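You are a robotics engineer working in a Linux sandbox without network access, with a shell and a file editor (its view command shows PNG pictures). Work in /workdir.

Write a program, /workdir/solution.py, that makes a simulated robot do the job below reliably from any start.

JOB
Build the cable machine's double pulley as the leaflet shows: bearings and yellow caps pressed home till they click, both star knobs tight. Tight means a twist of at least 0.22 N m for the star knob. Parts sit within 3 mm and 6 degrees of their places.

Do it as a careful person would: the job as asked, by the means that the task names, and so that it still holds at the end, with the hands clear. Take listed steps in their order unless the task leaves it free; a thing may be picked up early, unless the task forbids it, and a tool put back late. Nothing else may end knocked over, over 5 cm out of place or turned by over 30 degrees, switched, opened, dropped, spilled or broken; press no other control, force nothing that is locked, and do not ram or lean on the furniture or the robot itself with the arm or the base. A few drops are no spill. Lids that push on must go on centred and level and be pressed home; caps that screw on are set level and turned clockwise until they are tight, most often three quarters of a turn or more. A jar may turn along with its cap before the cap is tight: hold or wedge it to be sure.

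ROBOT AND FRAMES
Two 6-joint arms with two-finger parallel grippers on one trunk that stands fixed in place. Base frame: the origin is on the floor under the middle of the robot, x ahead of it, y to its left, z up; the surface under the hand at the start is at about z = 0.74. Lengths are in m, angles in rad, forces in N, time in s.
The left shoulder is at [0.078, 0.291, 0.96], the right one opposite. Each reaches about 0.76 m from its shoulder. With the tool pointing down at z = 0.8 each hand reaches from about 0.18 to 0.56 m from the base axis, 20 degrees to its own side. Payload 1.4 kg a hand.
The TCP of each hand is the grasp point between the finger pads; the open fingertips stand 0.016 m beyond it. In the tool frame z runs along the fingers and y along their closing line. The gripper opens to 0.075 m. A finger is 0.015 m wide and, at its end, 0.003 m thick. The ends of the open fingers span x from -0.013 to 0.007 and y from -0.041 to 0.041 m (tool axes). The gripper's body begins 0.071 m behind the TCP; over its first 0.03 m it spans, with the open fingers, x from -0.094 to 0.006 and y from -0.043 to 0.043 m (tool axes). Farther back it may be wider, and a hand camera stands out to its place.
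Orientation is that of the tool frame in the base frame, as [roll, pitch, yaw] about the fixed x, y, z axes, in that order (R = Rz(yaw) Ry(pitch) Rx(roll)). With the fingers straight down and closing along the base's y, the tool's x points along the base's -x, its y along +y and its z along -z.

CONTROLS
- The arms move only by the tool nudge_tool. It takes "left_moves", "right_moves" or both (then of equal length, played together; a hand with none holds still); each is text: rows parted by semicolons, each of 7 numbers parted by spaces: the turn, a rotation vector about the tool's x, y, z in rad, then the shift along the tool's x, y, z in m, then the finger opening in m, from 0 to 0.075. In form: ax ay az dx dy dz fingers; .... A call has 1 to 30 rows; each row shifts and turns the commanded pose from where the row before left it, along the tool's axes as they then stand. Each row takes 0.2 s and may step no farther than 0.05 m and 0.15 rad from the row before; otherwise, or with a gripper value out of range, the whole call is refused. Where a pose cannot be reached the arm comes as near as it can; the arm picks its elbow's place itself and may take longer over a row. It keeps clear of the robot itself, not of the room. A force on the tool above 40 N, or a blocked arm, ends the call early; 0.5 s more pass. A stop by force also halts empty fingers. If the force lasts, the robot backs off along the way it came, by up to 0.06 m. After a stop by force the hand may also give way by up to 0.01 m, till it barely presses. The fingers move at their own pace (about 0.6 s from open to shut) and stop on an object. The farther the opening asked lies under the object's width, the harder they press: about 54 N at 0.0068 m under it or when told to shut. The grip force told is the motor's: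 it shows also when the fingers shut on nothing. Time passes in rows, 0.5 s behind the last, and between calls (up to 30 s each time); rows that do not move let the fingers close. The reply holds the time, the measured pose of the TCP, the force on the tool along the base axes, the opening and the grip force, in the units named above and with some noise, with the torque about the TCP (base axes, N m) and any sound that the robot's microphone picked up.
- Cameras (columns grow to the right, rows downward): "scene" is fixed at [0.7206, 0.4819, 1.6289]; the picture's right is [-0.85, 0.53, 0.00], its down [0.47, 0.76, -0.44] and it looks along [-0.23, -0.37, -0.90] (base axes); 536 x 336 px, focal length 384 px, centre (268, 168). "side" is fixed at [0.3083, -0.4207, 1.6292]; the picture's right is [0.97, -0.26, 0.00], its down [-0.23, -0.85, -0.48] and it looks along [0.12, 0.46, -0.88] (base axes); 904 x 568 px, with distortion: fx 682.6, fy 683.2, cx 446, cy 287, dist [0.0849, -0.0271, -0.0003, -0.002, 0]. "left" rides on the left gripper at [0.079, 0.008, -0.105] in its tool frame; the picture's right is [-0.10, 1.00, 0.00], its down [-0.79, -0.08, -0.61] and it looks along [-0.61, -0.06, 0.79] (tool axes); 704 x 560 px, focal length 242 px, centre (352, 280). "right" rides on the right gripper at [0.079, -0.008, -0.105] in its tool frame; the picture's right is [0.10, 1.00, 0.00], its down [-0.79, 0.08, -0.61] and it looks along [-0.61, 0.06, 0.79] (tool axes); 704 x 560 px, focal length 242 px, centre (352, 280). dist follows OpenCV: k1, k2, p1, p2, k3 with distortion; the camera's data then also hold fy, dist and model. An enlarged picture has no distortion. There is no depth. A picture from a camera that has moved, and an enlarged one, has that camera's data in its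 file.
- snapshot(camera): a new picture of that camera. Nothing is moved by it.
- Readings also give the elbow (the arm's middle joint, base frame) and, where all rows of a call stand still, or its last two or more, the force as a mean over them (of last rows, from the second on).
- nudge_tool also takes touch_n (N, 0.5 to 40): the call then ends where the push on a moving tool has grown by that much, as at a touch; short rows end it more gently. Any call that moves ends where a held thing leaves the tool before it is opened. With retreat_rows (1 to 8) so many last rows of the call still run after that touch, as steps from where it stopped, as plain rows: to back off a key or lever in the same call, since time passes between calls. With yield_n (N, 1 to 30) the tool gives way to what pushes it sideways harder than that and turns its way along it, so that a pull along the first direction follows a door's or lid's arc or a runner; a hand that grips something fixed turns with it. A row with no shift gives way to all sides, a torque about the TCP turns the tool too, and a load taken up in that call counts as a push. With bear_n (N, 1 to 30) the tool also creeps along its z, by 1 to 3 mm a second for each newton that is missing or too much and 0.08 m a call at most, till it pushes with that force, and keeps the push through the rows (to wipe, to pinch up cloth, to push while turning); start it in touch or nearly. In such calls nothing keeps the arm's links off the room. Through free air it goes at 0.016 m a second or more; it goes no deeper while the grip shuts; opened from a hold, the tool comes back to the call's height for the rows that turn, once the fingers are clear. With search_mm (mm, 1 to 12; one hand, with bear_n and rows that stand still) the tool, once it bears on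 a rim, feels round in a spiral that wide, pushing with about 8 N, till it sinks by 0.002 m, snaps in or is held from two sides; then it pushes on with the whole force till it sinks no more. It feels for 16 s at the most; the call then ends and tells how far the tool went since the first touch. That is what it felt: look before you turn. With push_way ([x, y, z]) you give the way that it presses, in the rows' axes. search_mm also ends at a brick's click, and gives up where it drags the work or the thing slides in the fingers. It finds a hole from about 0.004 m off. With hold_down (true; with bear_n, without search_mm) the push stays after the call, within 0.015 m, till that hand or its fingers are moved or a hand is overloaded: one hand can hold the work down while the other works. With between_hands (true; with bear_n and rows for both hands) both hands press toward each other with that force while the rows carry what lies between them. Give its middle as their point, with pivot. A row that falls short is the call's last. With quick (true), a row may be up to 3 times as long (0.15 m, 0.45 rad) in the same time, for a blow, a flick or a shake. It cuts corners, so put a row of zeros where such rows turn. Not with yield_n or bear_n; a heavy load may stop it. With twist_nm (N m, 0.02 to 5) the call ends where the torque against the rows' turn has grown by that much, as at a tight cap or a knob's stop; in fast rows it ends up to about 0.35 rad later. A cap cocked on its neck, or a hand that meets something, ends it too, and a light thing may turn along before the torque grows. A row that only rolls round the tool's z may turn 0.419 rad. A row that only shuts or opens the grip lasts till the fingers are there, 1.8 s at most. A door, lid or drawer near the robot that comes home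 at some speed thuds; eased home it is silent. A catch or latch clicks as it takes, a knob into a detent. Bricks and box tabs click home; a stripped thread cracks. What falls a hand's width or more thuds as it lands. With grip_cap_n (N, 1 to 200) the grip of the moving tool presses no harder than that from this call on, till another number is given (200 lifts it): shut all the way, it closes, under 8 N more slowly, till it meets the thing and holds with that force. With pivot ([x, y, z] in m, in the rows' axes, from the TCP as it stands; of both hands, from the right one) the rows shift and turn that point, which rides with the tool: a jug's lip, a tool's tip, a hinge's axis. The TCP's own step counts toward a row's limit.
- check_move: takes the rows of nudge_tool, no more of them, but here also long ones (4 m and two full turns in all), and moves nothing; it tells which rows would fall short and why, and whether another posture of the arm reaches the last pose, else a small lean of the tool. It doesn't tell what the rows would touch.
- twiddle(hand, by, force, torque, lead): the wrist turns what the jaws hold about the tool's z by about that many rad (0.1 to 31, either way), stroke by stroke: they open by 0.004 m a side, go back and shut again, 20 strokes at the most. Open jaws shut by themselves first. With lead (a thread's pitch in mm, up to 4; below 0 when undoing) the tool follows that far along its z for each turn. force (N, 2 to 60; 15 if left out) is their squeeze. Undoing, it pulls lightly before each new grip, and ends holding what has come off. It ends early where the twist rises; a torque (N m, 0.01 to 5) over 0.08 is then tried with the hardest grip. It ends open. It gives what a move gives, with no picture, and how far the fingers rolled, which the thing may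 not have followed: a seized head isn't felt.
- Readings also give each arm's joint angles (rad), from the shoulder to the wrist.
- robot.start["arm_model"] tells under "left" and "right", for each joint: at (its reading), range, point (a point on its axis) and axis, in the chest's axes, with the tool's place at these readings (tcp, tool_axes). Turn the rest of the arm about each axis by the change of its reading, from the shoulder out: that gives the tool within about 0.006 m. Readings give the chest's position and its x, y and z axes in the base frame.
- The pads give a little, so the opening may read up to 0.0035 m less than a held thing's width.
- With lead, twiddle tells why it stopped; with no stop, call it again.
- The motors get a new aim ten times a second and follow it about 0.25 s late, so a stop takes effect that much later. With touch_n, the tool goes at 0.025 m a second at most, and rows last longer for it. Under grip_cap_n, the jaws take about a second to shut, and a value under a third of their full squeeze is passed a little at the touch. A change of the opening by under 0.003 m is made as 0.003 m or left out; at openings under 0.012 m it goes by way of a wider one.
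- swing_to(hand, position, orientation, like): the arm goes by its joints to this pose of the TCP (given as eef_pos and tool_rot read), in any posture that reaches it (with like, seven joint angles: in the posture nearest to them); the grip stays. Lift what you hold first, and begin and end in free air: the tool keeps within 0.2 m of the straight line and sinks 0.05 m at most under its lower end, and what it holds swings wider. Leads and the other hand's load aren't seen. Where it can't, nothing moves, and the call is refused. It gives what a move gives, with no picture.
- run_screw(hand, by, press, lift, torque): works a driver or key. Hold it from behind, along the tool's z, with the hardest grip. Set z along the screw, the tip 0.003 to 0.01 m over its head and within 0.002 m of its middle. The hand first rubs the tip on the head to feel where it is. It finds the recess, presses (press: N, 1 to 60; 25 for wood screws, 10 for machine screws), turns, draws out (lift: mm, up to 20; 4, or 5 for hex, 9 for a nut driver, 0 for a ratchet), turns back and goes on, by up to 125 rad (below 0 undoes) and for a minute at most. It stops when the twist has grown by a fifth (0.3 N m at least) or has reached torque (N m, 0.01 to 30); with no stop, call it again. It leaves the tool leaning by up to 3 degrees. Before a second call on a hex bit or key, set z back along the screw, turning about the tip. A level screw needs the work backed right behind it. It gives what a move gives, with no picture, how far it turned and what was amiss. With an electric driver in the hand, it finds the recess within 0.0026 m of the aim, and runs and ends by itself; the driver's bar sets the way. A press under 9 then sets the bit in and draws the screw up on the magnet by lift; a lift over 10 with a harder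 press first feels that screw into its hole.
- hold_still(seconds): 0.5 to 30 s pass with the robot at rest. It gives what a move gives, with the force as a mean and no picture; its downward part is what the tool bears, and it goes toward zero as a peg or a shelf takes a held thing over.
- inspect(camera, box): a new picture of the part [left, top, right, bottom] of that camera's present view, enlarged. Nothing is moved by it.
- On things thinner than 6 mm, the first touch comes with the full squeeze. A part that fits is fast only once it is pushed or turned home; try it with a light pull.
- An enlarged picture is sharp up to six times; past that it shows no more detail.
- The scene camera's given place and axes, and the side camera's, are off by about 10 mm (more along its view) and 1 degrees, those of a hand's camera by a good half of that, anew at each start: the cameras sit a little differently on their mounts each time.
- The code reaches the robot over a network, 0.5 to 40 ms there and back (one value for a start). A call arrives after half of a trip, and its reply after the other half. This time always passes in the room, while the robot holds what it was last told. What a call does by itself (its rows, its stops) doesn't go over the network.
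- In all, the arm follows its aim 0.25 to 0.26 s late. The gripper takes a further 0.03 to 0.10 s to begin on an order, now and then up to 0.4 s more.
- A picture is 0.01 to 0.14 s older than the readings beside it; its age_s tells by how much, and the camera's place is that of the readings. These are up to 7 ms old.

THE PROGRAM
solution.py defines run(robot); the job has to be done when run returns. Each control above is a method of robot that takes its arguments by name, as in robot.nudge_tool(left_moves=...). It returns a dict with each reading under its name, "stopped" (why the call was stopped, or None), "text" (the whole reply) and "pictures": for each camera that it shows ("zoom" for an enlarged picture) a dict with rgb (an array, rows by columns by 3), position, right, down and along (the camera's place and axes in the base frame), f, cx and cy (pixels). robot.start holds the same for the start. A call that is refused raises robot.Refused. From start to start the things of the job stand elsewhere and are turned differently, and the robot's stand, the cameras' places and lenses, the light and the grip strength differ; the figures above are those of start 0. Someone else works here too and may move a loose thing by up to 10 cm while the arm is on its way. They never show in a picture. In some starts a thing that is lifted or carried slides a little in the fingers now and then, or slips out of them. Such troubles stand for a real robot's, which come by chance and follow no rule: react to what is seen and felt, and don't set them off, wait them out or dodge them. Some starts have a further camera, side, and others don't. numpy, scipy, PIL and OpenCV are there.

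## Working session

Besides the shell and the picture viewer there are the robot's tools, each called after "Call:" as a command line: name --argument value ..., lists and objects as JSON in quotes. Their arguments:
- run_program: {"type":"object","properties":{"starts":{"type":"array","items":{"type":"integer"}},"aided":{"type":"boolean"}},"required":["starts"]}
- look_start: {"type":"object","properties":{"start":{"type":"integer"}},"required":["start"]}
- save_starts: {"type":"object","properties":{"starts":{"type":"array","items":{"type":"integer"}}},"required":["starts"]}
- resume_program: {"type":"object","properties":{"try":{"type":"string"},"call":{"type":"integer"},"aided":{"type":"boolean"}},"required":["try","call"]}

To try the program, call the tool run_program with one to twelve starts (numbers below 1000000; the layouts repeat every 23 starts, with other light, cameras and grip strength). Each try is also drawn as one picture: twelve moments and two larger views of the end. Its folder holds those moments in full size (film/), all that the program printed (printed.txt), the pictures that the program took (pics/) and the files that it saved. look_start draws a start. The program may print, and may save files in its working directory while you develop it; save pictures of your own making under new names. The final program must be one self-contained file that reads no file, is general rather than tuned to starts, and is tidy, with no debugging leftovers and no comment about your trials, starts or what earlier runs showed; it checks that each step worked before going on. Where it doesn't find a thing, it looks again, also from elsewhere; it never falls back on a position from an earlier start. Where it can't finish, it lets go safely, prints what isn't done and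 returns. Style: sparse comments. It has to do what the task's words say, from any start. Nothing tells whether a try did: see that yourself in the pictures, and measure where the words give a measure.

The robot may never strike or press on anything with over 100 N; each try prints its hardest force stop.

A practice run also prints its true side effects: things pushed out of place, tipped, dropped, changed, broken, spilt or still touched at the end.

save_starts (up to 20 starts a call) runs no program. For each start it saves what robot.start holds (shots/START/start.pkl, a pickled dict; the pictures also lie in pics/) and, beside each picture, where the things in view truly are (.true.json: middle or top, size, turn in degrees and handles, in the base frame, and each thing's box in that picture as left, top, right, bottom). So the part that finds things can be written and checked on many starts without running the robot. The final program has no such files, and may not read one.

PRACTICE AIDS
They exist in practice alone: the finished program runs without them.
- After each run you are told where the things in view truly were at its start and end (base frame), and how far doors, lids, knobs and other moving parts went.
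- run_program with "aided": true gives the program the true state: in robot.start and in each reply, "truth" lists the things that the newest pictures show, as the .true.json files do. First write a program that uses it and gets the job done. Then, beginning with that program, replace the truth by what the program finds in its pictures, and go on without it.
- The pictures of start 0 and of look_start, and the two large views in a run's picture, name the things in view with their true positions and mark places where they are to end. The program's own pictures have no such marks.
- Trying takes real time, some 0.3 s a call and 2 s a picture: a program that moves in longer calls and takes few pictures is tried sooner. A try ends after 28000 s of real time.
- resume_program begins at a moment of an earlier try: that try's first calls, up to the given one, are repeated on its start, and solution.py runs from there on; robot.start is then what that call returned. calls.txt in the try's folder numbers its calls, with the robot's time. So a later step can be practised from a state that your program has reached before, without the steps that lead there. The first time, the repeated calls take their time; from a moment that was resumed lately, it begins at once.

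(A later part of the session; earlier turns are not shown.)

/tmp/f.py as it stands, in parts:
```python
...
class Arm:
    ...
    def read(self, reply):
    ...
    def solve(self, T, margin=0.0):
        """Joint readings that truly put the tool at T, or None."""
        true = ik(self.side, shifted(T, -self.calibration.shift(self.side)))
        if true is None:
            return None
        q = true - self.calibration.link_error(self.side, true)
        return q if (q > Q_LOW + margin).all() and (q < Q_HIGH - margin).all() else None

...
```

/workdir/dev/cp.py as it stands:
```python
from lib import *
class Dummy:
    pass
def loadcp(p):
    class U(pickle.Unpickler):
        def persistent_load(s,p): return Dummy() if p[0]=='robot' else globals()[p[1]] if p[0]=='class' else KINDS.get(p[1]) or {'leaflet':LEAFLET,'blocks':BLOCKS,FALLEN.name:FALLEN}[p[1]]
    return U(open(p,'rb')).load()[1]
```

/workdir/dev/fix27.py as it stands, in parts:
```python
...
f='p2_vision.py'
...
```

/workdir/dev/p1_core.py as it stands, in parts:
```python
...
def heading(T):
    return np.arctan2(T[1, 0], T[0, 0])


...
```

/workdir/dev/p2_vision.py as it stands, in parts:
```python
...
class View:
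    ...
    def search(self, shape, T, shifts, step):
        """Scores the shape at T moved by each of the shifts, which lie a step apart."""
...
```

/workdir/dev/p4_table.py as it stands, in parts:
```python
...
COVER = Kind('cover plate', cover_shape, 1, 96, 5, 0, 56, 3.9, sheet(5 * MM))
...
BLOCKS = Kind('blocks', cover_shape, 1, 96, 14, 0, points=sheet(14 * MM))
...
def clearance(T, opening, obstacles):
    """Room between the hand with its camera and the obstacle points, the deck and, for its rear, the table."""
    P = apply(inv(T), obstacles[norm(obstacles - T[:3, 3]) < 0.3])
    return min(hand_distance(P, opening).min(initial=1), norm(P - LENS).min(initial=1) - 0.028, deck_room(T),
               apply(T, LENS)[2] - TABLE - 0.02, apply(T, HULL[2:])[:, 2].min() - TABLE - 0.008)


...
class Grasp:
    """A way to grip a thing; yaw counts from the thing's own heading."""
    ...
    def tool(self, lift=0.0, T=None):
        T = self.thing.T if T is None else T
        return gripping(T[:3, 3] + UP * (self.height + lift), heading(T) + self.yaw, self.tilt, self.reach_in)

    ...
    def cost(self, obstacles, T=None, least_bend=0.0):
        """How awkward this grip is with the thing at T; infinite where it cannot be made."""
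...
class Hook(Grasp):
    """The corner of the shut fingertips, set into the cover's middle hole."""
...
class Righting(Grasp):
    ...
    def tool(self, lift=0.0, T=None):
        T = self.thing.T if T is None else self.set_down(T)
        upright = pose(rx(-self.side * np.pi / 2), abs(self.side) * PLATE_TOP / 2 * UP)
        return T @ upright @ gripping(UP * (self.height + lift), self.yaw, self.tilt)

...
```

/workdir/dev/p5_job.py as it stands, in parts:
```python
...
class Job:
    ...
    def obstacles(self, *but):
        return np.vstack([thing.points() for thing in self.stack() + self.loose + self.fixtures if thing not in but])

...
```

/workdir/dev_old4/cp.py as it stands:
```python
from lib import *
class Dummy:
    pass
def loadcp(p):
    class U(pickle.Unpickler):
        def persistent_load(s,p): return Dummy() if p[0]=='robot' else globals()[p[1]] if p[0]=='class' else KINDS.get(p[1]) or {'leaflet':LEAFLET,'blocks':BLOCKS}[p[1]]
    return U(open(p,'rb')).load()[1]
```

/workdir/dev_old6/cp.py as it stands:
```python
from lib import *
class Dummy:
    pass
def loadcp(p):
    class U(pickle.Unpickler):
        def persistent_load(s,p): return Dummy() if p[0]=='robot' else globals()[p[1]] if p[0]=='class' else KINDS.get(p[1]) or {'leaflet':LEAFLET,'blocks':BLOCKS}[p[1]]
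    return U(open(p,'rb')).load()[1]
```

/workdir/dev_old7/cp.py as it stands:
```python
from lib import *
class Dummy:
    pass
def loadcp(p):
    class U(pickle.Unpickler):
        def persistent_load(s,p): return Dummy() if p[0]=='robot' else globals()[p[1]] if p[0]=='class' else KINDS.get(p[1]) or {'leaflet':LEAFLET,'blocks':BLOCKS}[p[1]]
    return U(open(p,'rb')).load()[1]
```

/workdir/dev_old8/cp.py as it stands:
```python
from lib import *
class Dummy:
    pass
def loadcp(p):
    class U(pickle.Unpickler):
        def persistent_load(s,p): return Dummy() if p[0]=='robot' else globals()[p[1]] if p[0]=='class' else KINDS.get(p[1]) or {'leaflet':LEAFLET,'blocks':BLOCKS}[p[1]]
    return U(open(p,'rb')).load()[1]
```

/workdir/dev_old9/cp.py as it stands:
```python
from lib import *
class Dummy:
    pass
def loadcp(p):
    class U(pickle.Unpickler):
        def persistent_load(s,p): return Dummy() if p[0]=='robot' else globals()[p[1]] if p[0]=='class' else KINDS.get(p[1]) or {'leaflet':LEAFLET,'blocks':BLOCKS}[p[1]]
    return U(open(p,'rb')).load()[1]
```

Call:
run_program --starts '[599,600,601,603,605,609,610,611,614,617,619,620]'

```text
start 599: the program ran to its end; ended at 2081 s after 1206 calls; force stops 0; side effects: none; picture: runs/040_start599/film.png
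truly, at the start (base frame, m): axle plate middle [0.305, 0.154, 0.77], turned 178.0 degrees; axle spacer middle [0.563, 0.169, 0.744], turned -130.0 degrees; axle spacer middle [0.496, 0.255, 0.744], turned 34.0 degrees; cable sheave middle [0.506, 0.431, 0.749], turned -72.0 degrees; axle spacer middle [0.355, 0.388, 0.744], turned 74.0 degrees; axle spacer middle [0.529, 0.318, 0.744], turned 135.0 degrees; cable sheave middle [0.509, 0.574, 0.749], turned -6.0 degrees; guard sleeve middle [0.631, -0.084, 0.757], turned -28.0 degrees; guard sleeve middle [0.544, 0.031, 0.757], turned 89.0 degrees; guard sleeve middle [0.361, -0.009, 0.757], turned -132.0 degrees; cover plate middle [0.66, 0.11, 0.756], turned -88.0 degrees; ball bearing middle [0.48, 0.099, 0.744], turned 116.0 degrees; star knob middle [0.536, -0.292, 0.752], turned -16.0 degrees; ball bearing middle [0.571, 0.236, 0.744], turned 155.0 degrees; star knob middle [0.523, -0.051, 0.752], turned -84.0 degrees; post cap middle [0.565, -0.141, 0.747], turned -1.0 degrees
truly, at the end (base frame, m): axle plate middle [0.335, 0.082, 0.77], turned -121.0 degrees; axle spacer middle [0.314, 0.047, 0.749], turned 125.0 degrees; axle spacer middle [0.357, 0.117, 0.775], turned 80.0 degrees; cable sheave middle [0.357, 0.117, 0.762], turned -27.0 degrees; axle spacer middle [0.314, 0.047, 0.775], turned -55.0 degrees; axle spacer middle [0.356, 0.118, 0.749], turned 14.0 degrees; cable sheave middle [0.313, 0.047, 0.762], turned -155.0 degrees; guard sleeve middle [0.378, 0.152, 0.762], turned 15.0 degrees; guard sleeve middle [0.335, 0.082, 0.762], turned 118.0 degrees; guard sleeve middle [0.293, 0.013, 0.762], turned -118.0 degrees; cover plate middle [0.336, 0.083, 0.782], turned -121.0 degrees; ball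 bearing middle [0.313, 0.047, 0.766], turned 124.0 degrees; star knob middle [0.314, 0.047, 0.796], turned 1.0 degrees; ball bearing middle [0.357, 0.117, 0.766], turned -145.0 degrees; star knob middle [0.356, 0.117, 0.796], turned -48.0 degrees; post cap middle [0.293, 0.013, 0.792], turned 42.0 degrees
Setback: the spacer is not where it was
The double pulley is built.

start 600: the program ran to its end; ended at 2252 s after 1323 calls; force stops 0; side effects: none; picture: runs/040_start600/film.png
truly, at the start (base frame, m): axle plate middle [0.486, 0.064, 0.77], turned -86.0 degrees; axle spacer middle [0.567, 0.224, 0.744], turned -60.0 degrees; axle spacer middle [0.364, 0.057, 0.744], turned 26.0 degrees; cable sheave middle [0.563, 0.31, 0.749], turned 54.0 degrees; axle spacer middle [0.276, 0.228, 0.744], turned 97.0 degrees; axle spacer middle [0.49, 0.188, 0.744], turned 20.0 degrees; cable sheave middle [0.54, 0.462, 0.749], turned -61.0 degrees; guard sleeve middle [0.573, -0.107, 0.757], turned -168.0 degrees; guard sleeve middle [0.381, -0.185, 0.757], turned 97.0 degrees; guard sleeve middle [0.622, -0.207, 0.757], turned 51.0 degrees; cover plate middle [0.646, 0.083, 0.756], turned -92.0 degrees; ball bearing middle [0.379, 0.138, 0.744], turned 17.0 degrees; star knob middle [0.349, -0.009, 0.752], turned -15.0 degrees; ball bearing middle [0.648, 0.268, 0.744], turned 4.0 degrees; star knob middle [0.645, -0.275, 0.752], turned -174.0 degrees; post cap middle [0.671, -0.151, 0.747], turned -162.0 degrees
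truly, at the end (base frame, m): axle plate middle [0.282, 0.064, 0.77], turned -106.0 degrees; axle spacer middle [0.271, 0.024, 0.775], turned -150.0 degrees; axle spacer middle [0.294, 0.104, 0.749], turned 40.0 degrees; cable sheave middle [0.294, 0.104, 0.762], turned -52.0 degrees; axle spacer middle [0.294, 0.104, 0.775], turned 95.0 degrees; axle spacer middle [0.271, 0.025, 0.749], turned -70.0 degrees; cable sheave middle [0.271, 0.025, 0.762], turned 179.0 degrees; guard sleeve middle [0.282, 0.064, 0.762], turned -109.0 degrees; guard sleeve middle [0.304, 0.142, 0.762], turned 155.0 degrees; guard sleeve middle [0.259, -0.014, 0.762], turned 111.0 degrees; cover plate middle [0.282, 0.064, 0.782], turned 75.0 degrees; ball bearing middle [0.294, 0.104, 0.766], turned -50.0 degrees; star knob middle [0.293, 0.104, 0.796], turned -121.0 degrees; ball bearing middle [0.271, 0.025, 0.766], turned -105.0 degrees; star knob middle [0.271, 0.025, 0.796], turned -82.0 degrees; post cap middle [0.26, -0.014, 0.792], turned -103.0 degrees
The double pulley is built.

start 601: the program ran to its end; ended at 2274 s after 1338 calls; force stops 0; side effects: none; picture: runs/040_start601/film.png
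truly, at the start (base frame, m): axle plate middle [0.377, 0.177, 0.77], turned 62.0 degrees; axle spacer middle [0.44, 0.053, 0.744], turned 150.0 degrees; axle spacer middle [0.428, 0.323, 0.744], turned -22.0 degrees; cable sheave middle [0.505, 0.33, 0.749], turned -175.0 degrees; axle spacer middle [0.532, 0.152, 0.744], turned -145.0 degrees; axle spacer middle [0.668, 0.288, 0.744], turned 179.0 degrees; cable sheave middle [0.694, 0.452, 0.749], turned 73.0 degrees; guard sleeve middle [0.392, 0.037, 0.757], turned -28.0 degrees; guard sleeve middle [0.666, -0.251, 0.757], turned -94.0 degrees; guard sleeve middle [0.628, -0.077, 0.757], turned -123.0 degrees; cover plate middle [0.621, 0.088, 0.756], turned -91.0 degrees; ball bearing middle [0.507, 0.259, 0.744], turned -72.0 degrees; star knob middle [0.404, -0.211, 0.752], turned 88.0 degrees; ball bearing middle [0.525, 0.5, 0.744], turned 103.0 degrees; star knob middle [0.529, 0.085, 0.752], turned 43.0 degrees; post cap middle [0.571, -0.178, 0.747], turned 42.0 degrees
truly, at the end (base frame, m): axle plate middle [0.311, -0.006, 0.77], turned 74.0 degrees; axle spacer middle [0.3, -0.045, 0.749], turned 179.0 degrees; axle spacer middle [0.323, 0.033, 0.749], turned -128.0 degrees; cable sheave middle [0.3, -0.045, 0.762], turned 79.0 degrees; axle spacer middle [0.3, -0.046, 0.775], turned 123.0 degrees; axle spacer middle [0.323, 0.033, 0.775], turned 73.0 degrees; cable sheave middle [0.322, 0.034, 0.762], turned -51.0 degrees; guard sleeve middle [0.289, -0.084, 0.762], turned -90.0 degrees; guard sleeve middle [0.333, 0.072, 0.762], turned -21.0 degrees; guard sleeve middle [0.311, -0.005, 0.762], turned -83.0 degrees; cover plate middle [0.311, -0.005, 0.782], turned 74.0 degrees; ball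 bearing middle [0.3, -0.045, 0.766], turned -179.0 degrees; star knob middle [0.299, -0.045, 0.796], turned 154.0 degrees; ball bearing middle [0.322, 0.034, 0.766], turned -23.0 degrees; star knob middle [0.322, 0.034, 0.796], turned -48.0 degrees; post cap middle [0.288, -0.084, 0.792], turned 102.0 degrees
The double pulley is built.

start 603: the program ran to its end; ended at 2038 s after 1180 calls; force stops 0; side effects: none; picture: runs/040_start603/film.png
truly, at the start (base frame, m): axle plate middle [0.337, 0.344, 0.77], turned -134.0 degrees; axle spacer middle [0.536, 0.272, 0.744], turned 87.0 degrees; axle spacer middle [0.242, 0.698, 0.744], turned 122.0 degrees; cable sheave middle [0.204, 0.56, 0.749], turned 171.0 degrees; axle spacer middle [0.42, 0.728, 0.744], turned 137.0 degrees; axle spacer middle [0.128, 0.68, 0.744], turned 179.0 degrees; cable sheave middle [0.426, 0.587, 0.749], turned -44.0 degrees; guard sleeve middle [0.459, 0.063, 0.757], turned 177.0 degrees; guard sleeve middle [0.623, 0.313, 0.757], turned 155.0 degrees; guard sleeve middle [0.654, 0.291, 0.757], turned 110.0 degrees; cover plate middle [0.514, 0.459, 0.756], turned -42.0 degrees; ball bearing middle [0.481, 0.292, 0.744], turned -171.0 degrees; star knob middle [0.343, 0.117, 0.752], turned -109.0 degrees; ball bearing middle [0.217, 0.335, 0.744], turned 96.0 degrees; star knob middle [0.5, 0.364, 0.752], turned -29.0 degrees; post cap middle [0.584, 0.157, 0.747], turned -90.0 degrees
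truly, at the end (base frame, m): axle plate middle [0.408, 0.375, 0.77], turned -89.0 degrees; axle spacer middle [0.409, 0.334, 0.749], turned 175.0 degrees; axle spacer middle [0.409, 0.334, 0.775], turned 154.0 degrees; cable sheave middle [0.407, 0.416, 0.762], turned -128.0 degrees; axle spacer middle [0.407, 0.416, 0.775], turned -147.0 degrees; axle spacer middle [0.408, 0.416, 0.749], turned -165.0 degrees; cable sheave middle [0.41, 0.334, 0.762], turned 2.0 degrees; guard sleeve middle [0.41, 0.294, 0.762], turned 118.0 degrees; guard sleeve middle [0.407, 0.375, 0.762], turned -114.0 degrees; guard sleeve middle [0.406, 0.455, 0.762], turned -161.0 degrees; cover plate middle [0.407, 0.375, 0.782], turned 91.0 degrees; ball bearing middle [0.41, 0.334, 0.766], turned -79.0 degrees; star knob middle [0.407, 0.416, 0.796], turned -48.0 degrees; ball bearing middle [0.407, 0.416, 0.766], turned 143.0 degrees; star knob middle [0.409, 0.334, 0.796], turned 67.0 degrees; post cap middle [0.41, 0.294, 0.792], turned 16.0 degrees
The double pulley is built.

start 605: the program ran to its end; ended at 1097 s after 702 calls; force stops 0; side effects: none; picture: runs/040_start605/film.png
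truly, at the start (base frame, m): axle plate middle [0.559, 0.056, 0.77], turned -93.0 degrees; axle spacer middle [0.669, 0.283, 0.744], turned -79.0 degrees; axle spacer middle [0.461, 0.188, 0.744], turned -139.0 degrees; cable sheave middle [0.445, 0.286, 0.749], turned 146.0 degrees; axle spacer middle [0.388, 0.043, 0.744], turned 172.0 degrees; axle spacer middle [0.564, 0.207, 0.744], turned 150.0 degrees; cable sheave middle [0.748, 0.314, 0.749], turned 112.0 degrees; guard sleeve middle [0.499, -0.049, 0.757], turned -74.0 degrees; guard sleeve middle [0.515, -0.327, 0.757], turned -159.0 degrees; guard sleeve middle [0.657, -0.326, 0.757], turned 35.0 degrees; cover plate middle [0.682, 0.149, 0.756], turned -92.0 degrees; ball bearing middle [0.567, 0.487, 0.744], turned 119.0 degrees; star knob middle [0.48, 0.076, 0.752], turned 100.0 degrees; ball bearing middle [0.505, 0.41, 0.744], turned -130.0 degrees; star knob middle [0.471, -0.214, 0.752], turned -86.0 degrees; post cap middle [0.476, -0.263, 0.747], turned 8.0 degrees
truly, at the end (base frame, m): axle plate middle [0.334, 0.003, 0.77], turned -61.0 degrees; axle spacer middle [0.313, 0.038, 0.775], turned -134.0 degrees; axle spacer middle [0.354, -0.033, 0.749], turned 174.0 degrees; cable sheave middle [0.354, -0.033, 0.762], turned 86.0 degrees; axle spacer middle [0.354, -0.032, 0.775], turned 141.0 degrees; axle spacer middle [0.314, 0.039, 0.749], turned 103.0 degrees; cable sheave middle [0.313, 0.038, 0.762], turned 50.0 degrees; guard sleeve middle [0.373, -0.067, 0.762], turned -104.0 degrees; guard sleeve middle [0.334, 0.003, 0.762], turned -41.0 degrees; guard sleeve middle [0.294, 0.073, 0.762], turned 157.0 degrees; cover plate middle [0.738, 0.155, 0.742], turned -90.0 degrees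; ball bearing middle [0.313, 0.038, 0.766], turned 29.0 degrees; star knob middle [0.48, 0.076, 0.752], turned 100.0 degrees; ball bearing middle [0.354, -0.033, 0.766], turned 155.0 degrees; star knob middle [0.471, -0.214, 0.752], turned -86.0 degrees; post cap middle [0.476, -0.263, 0.747], turned 8.0 degrees
Setback: stopped in row 9 (left hand): the held thing left the tool; the commanded pose is now the measured one
Setback: there is no way to move the cover plate
Setback: there is no way to move the cover plate
Setback: there is no way to move the cover plate
Setback: there is no way to move the cover plate
Setback: there is no way to move the cover plate
Setback: there is no way to move the cover plate
Setback: there is no way to move the cover plate
Not mounted: 1 x cover plate, 2 x star knob, 3 x cap

start 609: the program ran to its end; ended at 2260 s after 1305 calls; force stops 0; side effects: none; picture: runs/040_start609/film.png
truly, at the start (base frame, m): axle plate middle [0.498, -0.031, 0.77], turned -87.0 degrees; axle spacer middle [0.406, 0.113, 0.744], turned 8.0 degrees; axle spacer middle [0.417, 0.052, 0.744], turned -109.0 degrees; cable sheave middle [0.631, 0.166, 0.749], turned 53.0 degrees; axle spacer middle [0.661, 0.038, 0.744], turned 163.0 degrees; axle spacer middle [0.348, -0.072, 0.744], turned -123.0 degrees; cable sheave middle [0.446, 0.314, 0.749], turned 38.0 degrees; guard sleeve middle [0.435, -0.478, 0.757], turned -66.0 degrees; guard sleeve middle [0.653, -0.056, 0.757], turned -173.0 degrees; guard sleeve middle [0.426, -0.196, 0.757], turned 176.0 degrees; cover plate middle [0.582, -0.034, 0.756], turned -95.0 degrees; ball bearing middle [0.535, 0.255, 0.744], turned 36.0 degrees; star knob middle [0.541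, -0.273, 0.752], turned 135.0 degrees; ball bearing middle [0.426, -0.063, 0.744], turned -32.0 degrees; star knob middle [0.455, -0.334, 0.752], turned -92.0 degrees; post cap middle [0.616, -0.225, 0.747], turned 65.0 degrees
truly, at the end (base frame, m): axle plate middle [0.285, -0.005, 0.77], turned -106.0 degrees; axle spacer middle [0.297, 0.034, 0.775], turned -68.0 degrees; axle spacer middle [0.297, 0.035, 0.749], turned -81.0 degrees; cable sheave middle [0.273, -0.045, 0.762], turned -22.0 degrees; axle spacer middle [0.274, -0.045, 0.775], turned 75.0 degrees; axle spacer middle [0.274, -0.044, 0.749], turned -94.0 degrees; cable sheave middle [0.296, 0.034, 0.762], turned -68.0 degrees; guard sleeve middle [0.285, -0.006, 0.762], turned 37.0 degrees; guard sleeve middle [0.262, -0.083, 0.762], turned -114.0 degrees; guard sleeve middle [0.309, 0.072, 0.762], turned -126.0 degrees; cover plate middle [0.286, -0.006, 0.782], turned -106.0 degrees; ball bearing middle [0.273, -0.045, 0.766], turned -71.0 degrees; star knob middle [0.274, -0.044, 0.796], turned -165.0 degrees; ball bearing middle [0.296, 0.034, 0.766], turned 5.0 degrees; star knob middle [0.297, 0.034, 0.796], turned -27.0 degrees; post cap middle [0.263, -0.083, 0.792], turned 123.0 degrees
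The double pulley is built.

start 610: the program ran to its end; ended at 2362 s after 1407 calls; force stops 0; side effects: none; picture: runs/040_start610/film.png
truly, at the start (base frame, m): axle plate middle [0.521, 0.101, 0.77], turned -69.0 degrees; axle spacer middle [0.34, 0.101, 0.744], turned 95.0 degrees; axle spacer middle [0.44, 0.434, 0.744], turned -27.0 degrees; cable sheave middle [0.277, 0.288, 0.749], turned 78.0 degrees; axle spacer middle [0.452, 0.307, 0.744], turned -45.0 degrees; axle spacer middle [0.589, 0.274, 0.744], turned 127.0 degrees; cable sheave middle [0.409, 0.226, 0.749], turned -77.0 degrees; guard sleeve middle [0.675, -0.171, 0.757], turned -90.0 degrees; guard sleeve middle [0.616, -0.084, 0.757], turned 116.0 degrees; guard sleeve middle [0.678, -0.056, 0.757], turned 112.0 degrees; cover plate middle [0.652, 0.079, 0.756], turned -95.0 degrees; ball bearing middle [0.406, 0.118, 0.744], turned 28.0 degrees; star knob middle [0.379, -0.307, 0.752], turned -35.0 degrees; ball bearing middle [0.498, 0.372, 0.744], turned -136.0 degrees; star knob middle [0.363, 0.005, 0.752], turned -144.0 degrees; post cap middle [0.416, -0.11, 0.747], turned -70.0 degrees
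truly, at the end (base frame, m): axle plate middle [0.288, 0.004, 0.77], turned -93.0 degrees; axle spacer middle [0.29, 0.045, 0.775], turned 136.0 degrees; axle spacer middle [0.286, -0.038, 0.749], turned -151.0 degrees; cable sheave middle [0.285, -0.037, 0.762], turned 61.0 degrees; axle spacer middle [0.29, 0.044, 0.749], turned -139.0 degrees; axle spacer middle [0.285, -0.037, 0.775], turned 34.0 degrees; cable sheave middle [0.289, 0.045, 0.762], turned -156.0 degrees; guard sleeve middle [0.283, -0.077, 0.762], turned -18.0 degrees; guard sleeve middle [0.291, 0.084, 0.762], turned 173.0 degrees; guard sleeve middle [0.287, 0.004, 0.762], turned 169.0 degrees; cover plate middle [0.288, 0.003, 0.782], turned 87.0 degrees; ball bearing middle [0.285, -0.037, 0.766], turned -38.0 degrees; star knob middle [0.29, 0.045, 0.796], turned 11.0 degrees; ball bearing middle [0.289, 0.045, 0.766], turned 117.0 degrees; star knob middle [0.285, -0.037, 0.796], turned -66.0 degrees; post cap middle [0.292, 0.085, 0.792], turned -15.0 degrees
Setback: stopped in row 9 (left hand): the held thing left the tool; the commanded pose is now the measured one
Setback: the spacer is not where it was
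The double pulley is built.

start 611: the program ran to its end; ended at 2421 s after 1460 calls; force stops 0; side effects: none; picture: runs/040_start611/film.png
truly, at the start (base frame, m): axle plate middle [0.502, 0.08, 0.77], turned -75.0 degrees; axle spacer middle [0.589, 0.144, 0.744], turned 76.0 degrees; axle spacer middle [0.448, 0.209, 0.744], turned -160.0 degrees; cable sheave middle [0.635, 0.207, 0.749], turned 72.0 degrees; axle spacer middle [0.297, 0.185, 0.744], turned -96.0 degrees; axle spacer middle [0.35, 0.228, 0.744], turned 64.0 degrees; cable sheave middle [0.525, 0.287, 0.749], turned -71.0 degrees; guard sleeve middle [0.413, 0.037, 0.757], turned -101.0 degrees; guard sleeve middle [0.368, 0.034, 0.757], turned -105.0 degrees; guard sleeve middle [0.495, -0.162, 0.757], turned -101.0 degrees; cover plate middle [0.612, 0.014, 0.756], turned -97.0 degrees; ball bearing middle [0.55, 0.411, 0.744], turned -72.0 degrees; star knob middle [0.442, -0.237, 0.752], turned -17.0 degrees; ball bearing middle [0.496, 0.372, 0.744], turned -73.0 degrees; star knob middle [0.648, -0.4, 0.752], turned -174.0 degrees; post cap middle [0.323, -0.02, 0.747], turned 41.0 degrees
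truly, at the end (base frame, m): axle plate middle [0.258, 0.002, 0.77], turned -90.0 degrees; axle spacer middle [0.258, -0.038, 0.775], turned 1.0 degrees; axle spacer middle [0.258, -0.039, 0.749], turned 129.0 degrees; cable sheave middle [0.258, -0.039, 0.762], turned 14.0 degrees; axle spacer middle [0.258, 0.043, 0.775], turned -67.0 degrees; axle spacer middle [0.258, 0.043, 0.749], turned -14.0 degrees; cable sheave middle [0.258, 0.044, 0.762], turned -161.0 degrees; guard sleeve middle [0.258, 0.083, 0.762], turned -56.0 degrees; guard sleeve middle [0.258, -0.078, 0.762], turned -149.0 degrees; guard sleeve middle [0.258, 0.002, 0.762], turned -26.0 degrees; cover plate middle [0.258, 0.003, 0.782], turned -90.0 degrees; ball bearing middle [0.258, 0.044, 0.766], turned -176.0 degrees; star knob middle [0.258, 0.043, 0.796], turned 52.0 degrees; ball bearing middle [0.258, -0.039, 0.766], turned -174.0 degrees; star knob middle [0.258, -0.039, 0.796], turned -89.0 degrees; post cap middle [0.258, -0.079, 0.792], turned 25.0 degrees
Setback: stopped in row 10 (right hand): the held thing left the tool; the commanded pose is now the measured one
Setback: the star knob is not where it was
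The double pulley is built.

start 614: the program ran to its end; ended at 2487 s after 1503 calls; force stops 0; side effects: none; picture: runs/040_start614/film.png
truly, at the start (base frame, m): axle plate middle [0.479, -0.1, 0.77], turned -87.0 degrees; axle spacer middle [0.639, 0.138, 0.744], turned 73.0 degrees; axle spacer middle [0.43, 0.102, 0.744], turned -12.0 degrees; cable sheave middle [0.387, 0.256, 0.749], turned 129.0 degrees; axle spacer middle [0.498, 0.069, 0.744], turned 146.0 degrees; axle spacer middle [0.666, -0.112, 0.744], turned -124.0 degrees; cable sheave middle [0.55, 0.138, 0.749], turned 14.0 degrees; guard sleeve middle [0.686, 0.097, 0.757], turned 101.0 degrees; guard sleeve middle [0.358, 0.019, 0.757], turned 65.0 degrees; guard sleeve middle [0.548, -0.245, 0.757], turned 129.0 degrees; cover plate middle [0.601, -0.008, 0.756], turned -91.0 degrees; ball bearing middle [0.643, 0.357, 0.744], turned 10.0 degrees; star knob middle [0.509, -0.484, 0.752], turned 46.0 degrees; ball bearing middle [0.363, 0.076, 0.744], turned -61.0 degrees; star knob middle [0.285, -0.091, 0.752], turned 65.0 degrees; post cap middle [0.654, -0.26, 0.747], turned 128.0 degrees
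truly, at the end (base frame, m): axle plate middle [0.287, 0.061, 0.77], turned -104.0 degrees; axle spacer middle [0.298, 0.1, 0.775], turned -17.0 degrees; axle spacer middle [0.298, 0.1, 0.749], turned -88.0 degrees; cable sheave middle [0.278, 0.021, 0.762], turned 25.0 degrees; axle spacer middle [0.278, 0.021, 0.749], turned 69.0 degrees; axle spacer middle [0.278, 0.021, 0.775], turned -49.0 degrees; cable sheave middle [0.297, 0.1, 0.762], turned -75.0 degrees; guard sleeve middle [0.268, -0.018, 0.762], turned 11.0 degrees; guard sleeve middle [0.307, 0.139, 0.762], turned 95.0 degrees; guard sleeve middle [0.288, 0.061, 0.762], turned -151.0 degrees; cover plate middle [0.288, 0.061, 0.782], turned -104.0 degrees; ball bearing middle [0.278, 0.021, 0.766], turned -95.0 degrees; star knob middle [0.297, 0.1, 0.796], turned 158.0 degrees; ball bearing middle [0.297, 0.1, 0.766], turned -135.0 degrees; star knob middle [0.278, 0.021, 0.796], turned 15.0 degrees; post cap middle [0.268, -0.018, 0.792], turned -157.0 degrees
Setback: the spacer is not where it was
Setback: the star knob is not between the fingers
The double pulley is built.

start 617: the program ran to its end; ended at 2316 s after 1360 calls; force stops 0; side effects: none; picture: runs/040_start617/film.png
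truly, at the start (base frame, m): axle plate middle [0.5, 0.085, 0.77], turned -88.0 degrees; axle spacer middle [0.483, 0.223, 0.744], turned -102.0 degrees; axle spacer middle [0.421, -0.043, 0.744], turned 73.0 degrees; cable sheave middle [0.388, 0.155, 0.749], turned -160.0 degrees; axle spacer middle [0.298, 0.203, 0.744], turned -91.0 degrees; axle spacer middle [0.615, 0.256, 0.744], turned -89.0 degrees; cable sheave middle [0.444, 0.48, 0.749], turned -160.0 degrees; guard sleeve middle [0.546, -0.278, 0.757], turned -58.0 degrees; guard sleeve middle [0.647, -0.067, 0.757], turned -163.0 degrees; guard sleeve middle [0.464, -0.078, 0.757], turned -52.0 degrees; cover plate middle [0.603, 0.122, 0.756], turned -107.0 degrees; ball bearing middle [0.4, 0.062, 0.744], turned -106.0 degrees; star knob middle [0.585, -0.133, 0.752], turned -88.0 degrees; ball bearing middle [0.323, 0.271, 0.744], turned -171.0 degrees; star knob middle [0.457, -0.249, 0.752], turned 41.0 degrees; post cap middle [0.423, -0.115, 0.747], turned -150.0 degrees
truly, at the end (base frame, m): axle plate middle [0.317, -0.069, 0.77], turned -109.0 degrees; axle spacer middle [0.33, -0.03, 0.749], turned 162.0 degrees; axle spacer middle [0.304, -0.109, 0.749], turned 7.0 degrees; cable sheave middle [0.303, -0.108, 0.762], turned 121.0 degrees; axle spacer middle [0.33, -0.03, 0.775], turned -79.0 degrees; cable sheave middle [0.33, -0.03, 0.762], turned 76.0 degrees; guard sleeve middle [0.342, 0.008, 0.762], turned 14.0 degrees; guard sleeve middle [0.291, -0.146, 0.762], turned -106.0 degrees; guard sleeve middle [0.316, -0.069, 0.762], turned -10.0 degrees; cover plate middle [0.317, -0.07, 0.782], turned 72.0 degrees; ball bearing middle [0.33, -0.03, 0.766], turned -171.0 degrees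; star knob middle [0.304, -0.108, 0.796], turned -22.0 degrees; ball bearing middle [0.303, -0.108, 0.766], turned 109.0 degrees; star knob middle [0.33, -0.03, 0.796], turned 51.0 degrees; post cap middle [0.343, 0.007, 0.792], turned -108.0 degrees; post cap middle [0.317, -0.069, 0.792], turned 66.0 degrees
Setback: the sheave is not where it was
Setback: stopped in row 5 (left hand): the held thing left the tool; the commanded pose is now the measured one
Setback: the star knob is not tight
The double pulley is built.

start 619: the program ran to its end; ended at 2409 s after 1398 calls; force stops 0; side effects: none; picture: runs/040_start619/film.png
truly, at the start (base frame, m): axle plate middle [0.494, 0.069, 0.77], turned -88.0 degrees; axle spacer middle [0.392, 0.219, 0.744], turned -82.0 degrees; axle spacer middle [0.681, 0.266, 0.744], turned -145.0 degrees; cable sheave middle [0.476, 0.34, 0.749], turned -88.0 degrees; axle spacer middle [0.709, 0.405, 0.744], turned 172.0 degrees; axle spacer middle [0.411, 0.317, 0.744], turned 68.0 degrees; cable sheave middle [0.469, 0.245, 0.749], turned 67.0 degrees; guard sleeve middle [0.679, 0.025, 0.757], turned -32.0 degrees; guard sleeve middle [0.363, -0.005, 0.757], turned 18.0 degrees; guard sleeve middle [0.427, -0.195, 0.757], turned 61.0 degrees; cover plate middle [0.602, 0.083, 0.756], turned -91.0 degrees; ball bearing middle [0.597, -0.045, 0.744], turned -1.0 degrees; star knob middle [0.282, -0.032, 0.752], turned 69.0 degrees; ball bearing middle [0.363, 0.062, 0.744], turned 36.0 degrees; star knob middle [0.491, -0.234, 0.752], turned 179.0 degrees; post cap middle [0.56, -0.167, 0.747], turned 160.0 degrees
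truly, at the end (base frame, m): axle plate middle [0.262, 0.129, 0.77], turned -89.0 degrees; axle spacer middle [0.261, 0.169, 0.749], turned -157.0 degrees; axle spacer middle [0.26, 0.17, 0.775], turned 130.0 degrees; cable sheave middle [0.263, 0.087, 0.762], turned 167.0 degrees; axle spacer middle [0.263, 0.087, 0.775], turned 85.0 degrees; axle spacer middle [0.262, 0.087, 0.749], turned -24.0 degrees; cable sheave middle [0.26, 0.169, 0.762], turned 8.0 degrees; guard sleeve middle [0.264, 0.048, 0.762], turned 28.0 degrees; guard sleeve middle [0.259, 0.209, 0.762], turned 64.0 degrees; guard sleeve middle [0.262, 0.129, 0.762], turned 137.0 degrees; cover plate middle [0.261, 0.129, 0.782], turned 92.0 degrees; ball bearing middle [0.263, 0.087, 0.766], turned 61.0 degrees; star knob middle [0.263, 0.088, 0.796], turned 60.0 degrees; ball bearing middle [0.26, 0.169, 0.766], turned 81.0 degrees; star knob middle [0.261, 0.17, 0.796], turned -163.0 degrees; post cap middle [0.262, 0.129, 0.792], turned -122.0 degrees
Setback: the sheave is not where it was
The double pulley is built.

start 620: the program ran to its end; ended at 2600 s after 1522 calls; force stops 0; side effects: none; picture: runs/040_start620/film.png
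truly, at the start (base frame, m): axle plate middle [0.53, 0.051, 0.77], turned -90.0 degrees; axle spacer middle [0.574, 0.213, 0.744], turned -107.0 degrees; axle spacer middle [0.382, 0.389, 0.744], turned 118.0 degrees; cable sheave middle [0.252, 0.295, 0.749], turned 167.0 degrees; axle spacer middle [0.4, 0.151, 0.744], turned 35.0 degrees; axle spacer middle [0.662, 0.232, 0.744], turned -117.0 degrees; cable sheave middle [0.532, 0.314, 0.749], turned 67.0 degrees; guard sleeve middle [0.522, -0.09, 0.757], turned -118.0 degrees; guard sleeve middle [0.615, -0.246, 0.757], turned 106.0 degrees; guard sleeve middle [0.601, 0.109, 0.757], turned 132.0 degrees; cover plate middle [0.669, 0.089, 0.756], turned -89.0 degrees; ball bearing middle [0.588, -0.106, 0.744], turned -142.0 degrees; star knob middle [0.591, -0.355, 0.752], turned -119.0 degrees; ball bearing middle [0.515, 0.519, 0.744], turned -126.0 degrees; star knob middle [0.642, -0.193, 0.752], turned -127.0 degrees; post cap middle [0.475, 0.165, 0.747], turned 118.0 degrees
truly, at the end (base frame, m): axle plate middle [0.314, 0.013, 0.77], turned -107.0 degrees; axle spacer middle [0.325, 0.052, 0.775], turned 147.0 degrees; axle spacer middle [0.326, 0.051, 0.749], turned -3.0 degrees; cable sheave middle [0.301, -0.027, 0.762], turned -29.0 degrees; axle spacer middle [0.302, -0.027, 0.749], turned -57.0 degrees; axle spacer middle [0.302, -0.027, 0.775], turned 137.0 degrees; cable sheave middle [0.325, 0.052, 0.762], turned -25.0 degrees; guard sleeve middle [0.337, 0.09, 0.762], turned -74.0 degrees; guard sleeve middle [0.313, 0.012, 0.762], turned 179.0 degrees; guard sleeve middle [0.29, -0.065, 0.762], turned 41.0 degrees; cover plate middle [0.314, 0.013, 0.782], turned 74.0 degrees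; ball bearing middle [0.325, 0.052, 0.766], turned -61.0 degrees; star knob middle [0.326, 0.052, 0.796], turned -63.0 degrees; ball bearing middle [0.301, -0.027, 0.766], turned 98.0 degrees; star knob middle [0.302, -0.027, 0.796], turned -78.0 degrees; post cap middle [0.314, 0.013, 0.792], turned 26.0 degrees
Setback: the sheave is not where it was
Setback: the bearing does not go on its post
The double pulley is built.
```

```bash
cd /workdir; cp final_A.py solution.py; grep -v "cand\|slab" runs/040_start605/out.txt | sed -n '/CHECKPOINT 11/,$p' | head -32 | cut -c1-200; echo; grep -B12 -A6 "FAILED" runs/040_start617/out.txt | grep -v "cand\|slab" | tail -42 | cut -c1-170
```

```text
557/109 CHECKPOINT 11 sim 848 real 1079 cpu 41
563/110 thing cover plate q 0.85 n 217 [12.5 -6.7 6.7 -0.6 5.2 -3.0] [685.4 153.0 751.0]
563/110 PICK cover plate left yaw -1 tilt 46 [685.4 153.0 751.0]
566/111 thing cover plate q 0.83 n 210 [-5.6 3.8 -4.0 -1.2 -2.9 -0.1] [684.2 150.1 750.9]
568/112 thing cover plate q 0.90 n 227 [1.2 1.0 -0.3 -0.7 -1.2 0.1] [683.6 148.9 750.9]
570/113 thing cover plate q 0.88 n 222 [0.2 0.5 0.5 -0.0 0.1 -0.0] [683.5 149.0 750.9]
575/114 thing cover plate q 0.88 n 220 [1.1 -0.2 3.7 0.2 1.3 -0.0] [683.7 150.3 750.9]
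577/114 short [0.2]
577/114 at [-0.6 0.5 1.2]
579/114 grip w 69.9 f 54
579/114 PUT cover plate [488.9 250.4 740.0] -1.963495408493621
580/114    ! stopped in row 9 (left hand): the held thing left the tool; the commanded pose is now the measured one
580/114 FAILED stopped in row 9 (left hand): the held thing left the tool; the commanded pose is now the measured one ['mount', 'fetch', 'bring', 'carry', 'put_down', 'travel', 'cross', 'lift', 'follo
594/116 plate left q 0.82 n 289 [-6.1 2.3 0.4 1.3 0.0 0.1]
594/116 SURVEY 0 {}
594/116 CHECKPOINT 11 sim 902 real 1129 cpu 52
597/117 thing cover plate q 0.83 n 211 [4.3 -20.4 -2.9 1.7 0.5 -1.0] [743.7 154.5 739.0]
597/117 FAILED there is no way to move the cover plate ['mount', 'fetch', 'bring', 'draw_out', 'way_out']
611/119 plate left q 0.82 n 292 [-2.9 -0.3 3.9 3.0 2.0 0.2]
611/119 SURVEY 0 {}
611/119 CHECKPOINT 11 sim 930 real 1160 cpu 62
614/120 thing cover plate q 0.81 n 206 [5.9 -12.2 -3.9 -2.8 -0.0 -4.7] [740.9 154.5 735.3]
614/120 FAILED there is no way to move the cover plate ['mount', 'fetch', 'bring', 'draw_out', 'way_out']
629/122 plate left q 0.81 n 288 [-5.6 2.6 2.9 2.3 1.4 0.2]
629/122 SURVEY 0 {}
629/122 CHECKPOINT 11 sim 961 real 1192 cpu 73
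632/123 thing cover plate q 0.81 n 205 [5.7 -13.5 0.9 0.5 2.8 -4.5] [741.4 157.3 735.5]
632/123 FAILED there is no way to move the cover plate ['mount', 'fetch', 'bring', 'draw_out', 'way_out']
646/125 plate left q 0.79 n 283 [-3.0 0.1 2.2 2.8 1.8 0.3]
646/125 SURVEY 0 {}
646/125 CHECKPOINT 11 sim 991 real 1223 cpu 84
649/126 thing cover plate q 0.86 n 219 [3.7 -20.0 -3.5 1.7 -2.7 -1.6] [743.1 154.5 738.4]

127/23 sunk [-1.0 -0.4 0.8] [-2.1  0.6 -0.3]
131/24 plate left q 0.79 n 192 [2.4 0.1 -5.3 0.1 0.9 -0.2]
131/24 mounted spacer q 0.84 n 54 [0.0 0.3 0.3] [0.3 3.7 1000.0]
131/24 CHECKPOINT 2 sim 207 real 315 cpu 32
131/24 PICK sheave left yaw -30 tilt 20 [385.4 152.3 740.0]
134/25 thing sheave q 0.86 n 131 [-0.4 -0.6 21.1 2.0 0.9 -2.9] [387.4 153.2 737.1]
136/26 thing sheave q 0.17 n 25 [0.0 0.0 0.0 6.5 -1.2 11.3] [393.9 152.0 748.4]
138/27 thing sheave q 0.12 n 19 [-27.1 -21.3 0.4 7.8 -1.4 10.2] [395.2 151.8 747.4]
138/27 FAILED the sheave is not where it was ['mount', 'fetch', 'pick', 'reach_for', 'measure', 'see_thing']
154/30 plate right q 0.76 n 348 [-0.3 11.3 37.8 6.2 2.1 -2.6]
157/31 plate right q 0.82 n 359 [-0.6 4.6 -1.0 -2.5 0.1 0.9]
--
287/59 press 21 [-4.0 -6.9 -6.8] [-0.8  0.8 23.2] True
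290/60 plate left q 0.70 n 236 [0.4 0.0 -0.4 0.5 0.4 0.2]
290/60 mounted bearing q 0.49 n 44 [0.1 -0.5 0.0] [-0.2 5.5 1000.0]
290/60 CHECKPOINT 5 sim 458 real 636 cpu 51
290/60 PICK bearing left yaw -45 tilt 20 [321.2 268.8 740.0]
293/61 thing bearing q 0.98 n 129 [1.3 0.7 74.5 1.8 4.9 -0.8] [322.9 273.6 739.2]
295/62 thing bearing q 0.87 n 115 [0.4 0.3 41.3 1.4 -2.7 -2.5] [324.3 270.9 736.7]
299/62 short [1.6]
300/62 short [1.2]
300/62 at [-1.8 1.5 1.2]
302/62 grip w 28.4 f 50
303/62    ! stopped in row 5 (left hand): the held thing left the tool; the commanded pose is now the measured one
303/62 FAILED stopped in row 5 (left hand): the held thing left the tool; the commanded pose is now the measured one ['mount', 'thread', 'lift', 'follow', '_logged', 'pla
318/64 plate right q 0.70 n 299 [-4.3 -3.7 11.2 9.2 4.3 -0.2]
--
890/150   twist 0.200 of 0.200: 0.07 [ 0.1   0.07  0.16 -4.7  -5.6  13.1 ] [3.0 -1.3 -2.4]
891/150   twist 0.187 of 0.200: 0.08 [ 0.09  0.09  0.17 -3.2  -3.9  12.5 ] [3.5 -1.6 -2.6]
892/150   twist 0.187 of 0.200: 0.14 [ 0.12  0.14  0.23 -2.6  -3.8  11.8 ] [3.8 -1.9 -2.6]
893/150   twist 0.096 of 0.110: 0.15 [ 0.16 -0.04  0.24 -4.2  -4.5  20.9 ] [3.8 -2.7 -3.7]
894/150   twist 0.084 of 0.110: 0.20 [ 0.17 -0.02  0.29 -4.2  -4.6  19.7 ] [4.1 -2.8 -3.7]
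895/150   twist 0.085 of 0.110: 0.22 [ 0.1   0.02  0.31 -3.5  -4.2  19.9 ] [4.0 -3.4 -3.8]
896/150   twist 0.076 of 0.110: 0.26 [ 0.13 -0.03  0.35 -4.1  -3.6  19.9 ] [4.0 -3.3 -4.1]
897/150   twist 0.067 of 0.110: 0.33 [ 0.21  0.01  0.42 -3.7  -3.6  16.2 ] [4.0 -3.3 -3.8]
898/150   twist 0.060 of 0.110: 0.37 [ 0.16  0.01  0.46 -2.9  -2.2  16.  ] [3.9 -3.3 -3.8]
899/150   twist 0.057 of 0.110: 0.45 [ 0.06 -0.05  0.54  1.4   1.4  21.6 ] [3.9 -3.3 -4.2]
903/151 plate right q 0.64 n 187 [1.9 -2.8 -1.0 3.6 1.8 -2.8]
903/151 mounted star knob q 0.65 n 68 [-0.2 -0.3 2.4] [-6.6 -3.5 1000.0]
903/151 FAILED the star knob is not tight ['mount', 'screw']
917/153 plate right q 0.59 n 260 [2.8 -3.8 6.9 9.8 5.2 -0.8]
917/153 SURVEY 0 {'cap': 1}
```

```bash
cd /workdir/dev; python3 - <<'E'
import cv2,numpy as np
ims=[cv2.resize(cv2.imread(f'/workdir/runs/040_start605/v{n:03d}.jpg'),(w,430)) for n,w in ((114,686),(116,540))]
cv2.imwrite('/tmp/a.png',np.hstack(ims))
E
ls ../runs/040_start605/cp06*; cat > t41.py <<'E'
from cp import *
job=loadcp('/workdir/runs/040_start605/cp0611.pkl')
c=[t for t in job.loose if t.kind is COVER][0]
print(c.T[:3,3],heading(c.T),c.propped,[(f.kind.name,f.T[:3,3],heading(f.T)) for f in job.fixtures])
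arm=job.arms[0]
for name,obs in (('all',job.obstacles(c)),('noblocks',job.obstacles(c,*[f for f in job.fixtures if f.kind is BLOCKS])),('none',np.zeros((1,3)))):
  print(name)
  for tilt in (38.5,44,47.5,51,54,57):
    for yaw in (np.pi/2,-np.pi/2):
      g=Grasp(arm,c,yaw,np.radians(tilt));q=arm.solve(g.tool())
      if q is not None: print(' grasp',tilt,q[2],clearance(g.tool(),g.width,obs),arm.solve(g.tool(.035),.02) is not None,g.cost(obs))
    best=[(Hook(arm,c,y,np.radians(tilt)).cost(obs),round(np.degrees(y))) for y in np.radians(np.arange(0,360,15))]
    print(' hook',tilt,min(best))
E
python3 t41.py
```

```text
../runs/040_start605/cp0611.pkl
../runs/040_start605/cp0629.pkl
../runs/040_start605/cp0646.pkl
../runs/040_start605/cp0663.pkl
../runs/040_start605/cp0680.pkl
../runs/040_start605/cp0697.pkl
[0.7437 0.1545 0.74  ] -1.564421331239241 False [('leaflet', array([0.7678, 0.0184, 0.7432]), np.float64(-0.01308758009946694)), ('blocks', array([0.6837, 0.1503, 0.74  ]), np.float64(-1.5848501000132809))]
all
 hook 38.5 (inf, 0)
 hook 44 (inf, 0)
 hook 47.5 (inf, 0)
 grasp 51 0.586224394092914 0.0003063046696856371 True inf
 hook 51 (np.float64(2.943519615286519), 75)
 grasp 54 0.7536132470982715 -0.007454598520101868 True inf
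 hook 54 (inf, 0)
 grasp 57 0.8709119233579325 -0.015247146852834553 True inf
 hook 57 (inf, 0)
noblocks
 hook 38.5 (inf, 0)
 hook 44 (inf, 0)
 hook 47.5 (inf, 0)
 grasp 51 0.586224394092914 0.0003063046696856371 True inf
 hook 51 (np.float64(2.943519615286519), 75)
 grasp 54 0.7536132470982715 -0.007454598520101868 True inf
 hook 54 (inf, 0)
 grasp 57 0.8709119233579325 -0.015247146852834553 True inf
 hook 57 (inf, 0)
none
 hook 38.5 (inf, 0)
 hook 44 (inf, 0)
 hook 47.5 (inf, 0)
 grasp 51 0.586224394092914 0.0003063046696856371 True inf
 hook 51 (np.float64(2.943519615286519), 75)
 grasp 54 0.7536132470982715 -0.007454598520101868 True inf
 hook 54 (inf, 0)
 grasp 57 0.8709119233579325 -0.015247146852834553 True inf
 hook 57 (inf, 0)
```

View /tmp/a.png

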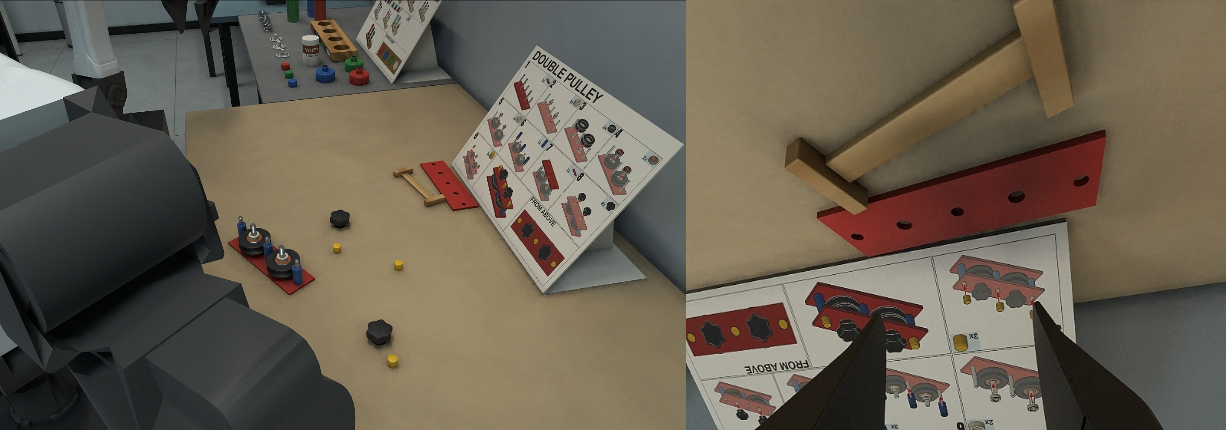

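```bash
cd /workdir/dev; cat > st15.py <<'E'
import glob,re,os
from collections import Counter
C=Counter();rows=[]
for d in sorted(glob.glob('/workdir/runs/0*')):
    f=d+'/out.txt'
    if not os.path.exists(f) or int(d[14:17])<23: continue
    L=open(f).read().split('\n');last='';at=''
    nsl=sum('FAILED' in l and 'left the' in l for l in L)
    for i,l in enumerate(L):
        if ' PICK ' in l: last=l
        if ' at [' in l: at=l.split(' at ')[1]
        if ' grip w ' in l and last:
            w=float(l.split()[3]);kind=re.search(r'PICK (.*) (left|right)',last).group(1)
            if kind=='cover plate': kind+=' holes' if w>66 else ' edges'
            slip=''
            for m in L[i+1:]:
                if 'PICK' in m or 'CHECKPOINT' in m or 'SCREW' in m: break
                if 'FAILED' in m:
                    if 'left the' in m: slip=re.sub(r"[' ]",'',m[m.index('['):])[-50:]+' '+m.split('(')[0][-7:]
                    break
            C[kind,bool(slip)]+=1
            if 'holes' in kind or (slip and 'cover' in kind): rows.append((kind[-5:],int(re.search(r'tilt (-?\d+)',last).group(1)),d[14:],at,w,l.split()[-1],last[last.index('['):],slip))
            last=''
for k in sorted({k for k,_ in C}): print(k,C[k,True],'of',C[k,True]+C[k,False])
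for r in sorted(rows):
    if r[-1]: print(*r)
print(Counter((r[1],bool(r[-1])) for r in sorted(rows) if r[0]=='holes'))
E
python3 st15.py
```

```text
axle plate 3 of 82
bearing 5 of 186
cap 0 of 229
cover plate edges 6 of 96
cover plate holes 7 of 69
fallen axle plate 0 of 2
sheave 4 of 170
sleeve 0 of 291
spacer 0 of 375
star knob 0 of 157
edges 20 023_start35 [-2.7 -0.2 0.6] 55.9 56 [491.9 225.4 740.0] [mount,thread,align,follow,_logged,play]  row 7 
edges 20 027_start40 [3.6 1.1 0.7] 55.9 56 [488.6 223.8 740.0] [mount,thread,lift,follow,_logged,play] row 10 
edges 20 027_start53 [3.8 0.4 1.2] 55.9 55 [491.3 249.6 740.0] [mount,thread,lift,follow,_logged,play]  row 6 
edges 20 027_start57 [-2.8 0.9 0.9] 55.8 56 [440.4 -99.3 740.0] [mount,thread,align,follow,_logged,play]  row 5 
edges 20 029_start258 [-3.7 -0.3 -5.9] 55.9 53 [516.1 456.9 754.0] [mount,thread,lift,follow,_logged,play]  row 8 
edges 20 040_start611 [-3.6 1.0 0.6] 55.9 55 [439.5 98.3 740.0] [mount,thread,travel,cross,follow,_logged,play] row 10 
holes 20 023_start35 [0.4 3.5 2.2] 69.9 56 [510.9 -14.5 740.0] ry,put_down,travel,cross,lift,follow,_logged,play]  row 3 
holes 28 030_start320 [0.3 -2.8 1.4] 69.8 52 [603.4 79.9 754.0] ry,put_down,travel,cross,lift,follow,_logged,play]  row 4 
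holes 36 027_start66 [0.4 -1.3 1.4] 70.0 52 [607.7 99.3 754.0] nt,fetch,bring,carry,put_down,follow,_logged,play]  row 7 
holes 41 031_start426 [0.8 0.5 0.5] 70.0 56 [660.3 83.9 755.4] ry,put_down,travel,cross,lift,follow,_logged,play]  row 8 
holes 44 030_start307 [0.5 -0.6 1.9] 69.8 53 [625.3 -30.4 753.0] ry,put_down,travel,cross,lift,follow,_logged,play] row 11 
holes 46 029_start237 [-0.5 0.2 1.2] 69.9 54 [685.1 149.9 752.0] ry,put_down,travel,cross,lift,follow,_logged,play]  row 9 
holes 46 040_start605 [-0.6 0.5 1.2] 69.9 54 [685.4 153.0 751.0] ry,put_down,travel,cross,lift,follow,_logged,play]  row 9 
Counter({(46, False): 11, (28, False): 10, (36, False): 10, (41, False): 10, (51, False): 8, (48, False): 7, (38, False): 2, (43, False): 2, (46, True): 2, (10, False): 1, (20, True): 1, (28, True): 1, (34, False): 1, (36, True): 1, (41, True): 1, (44, True): 1})
```

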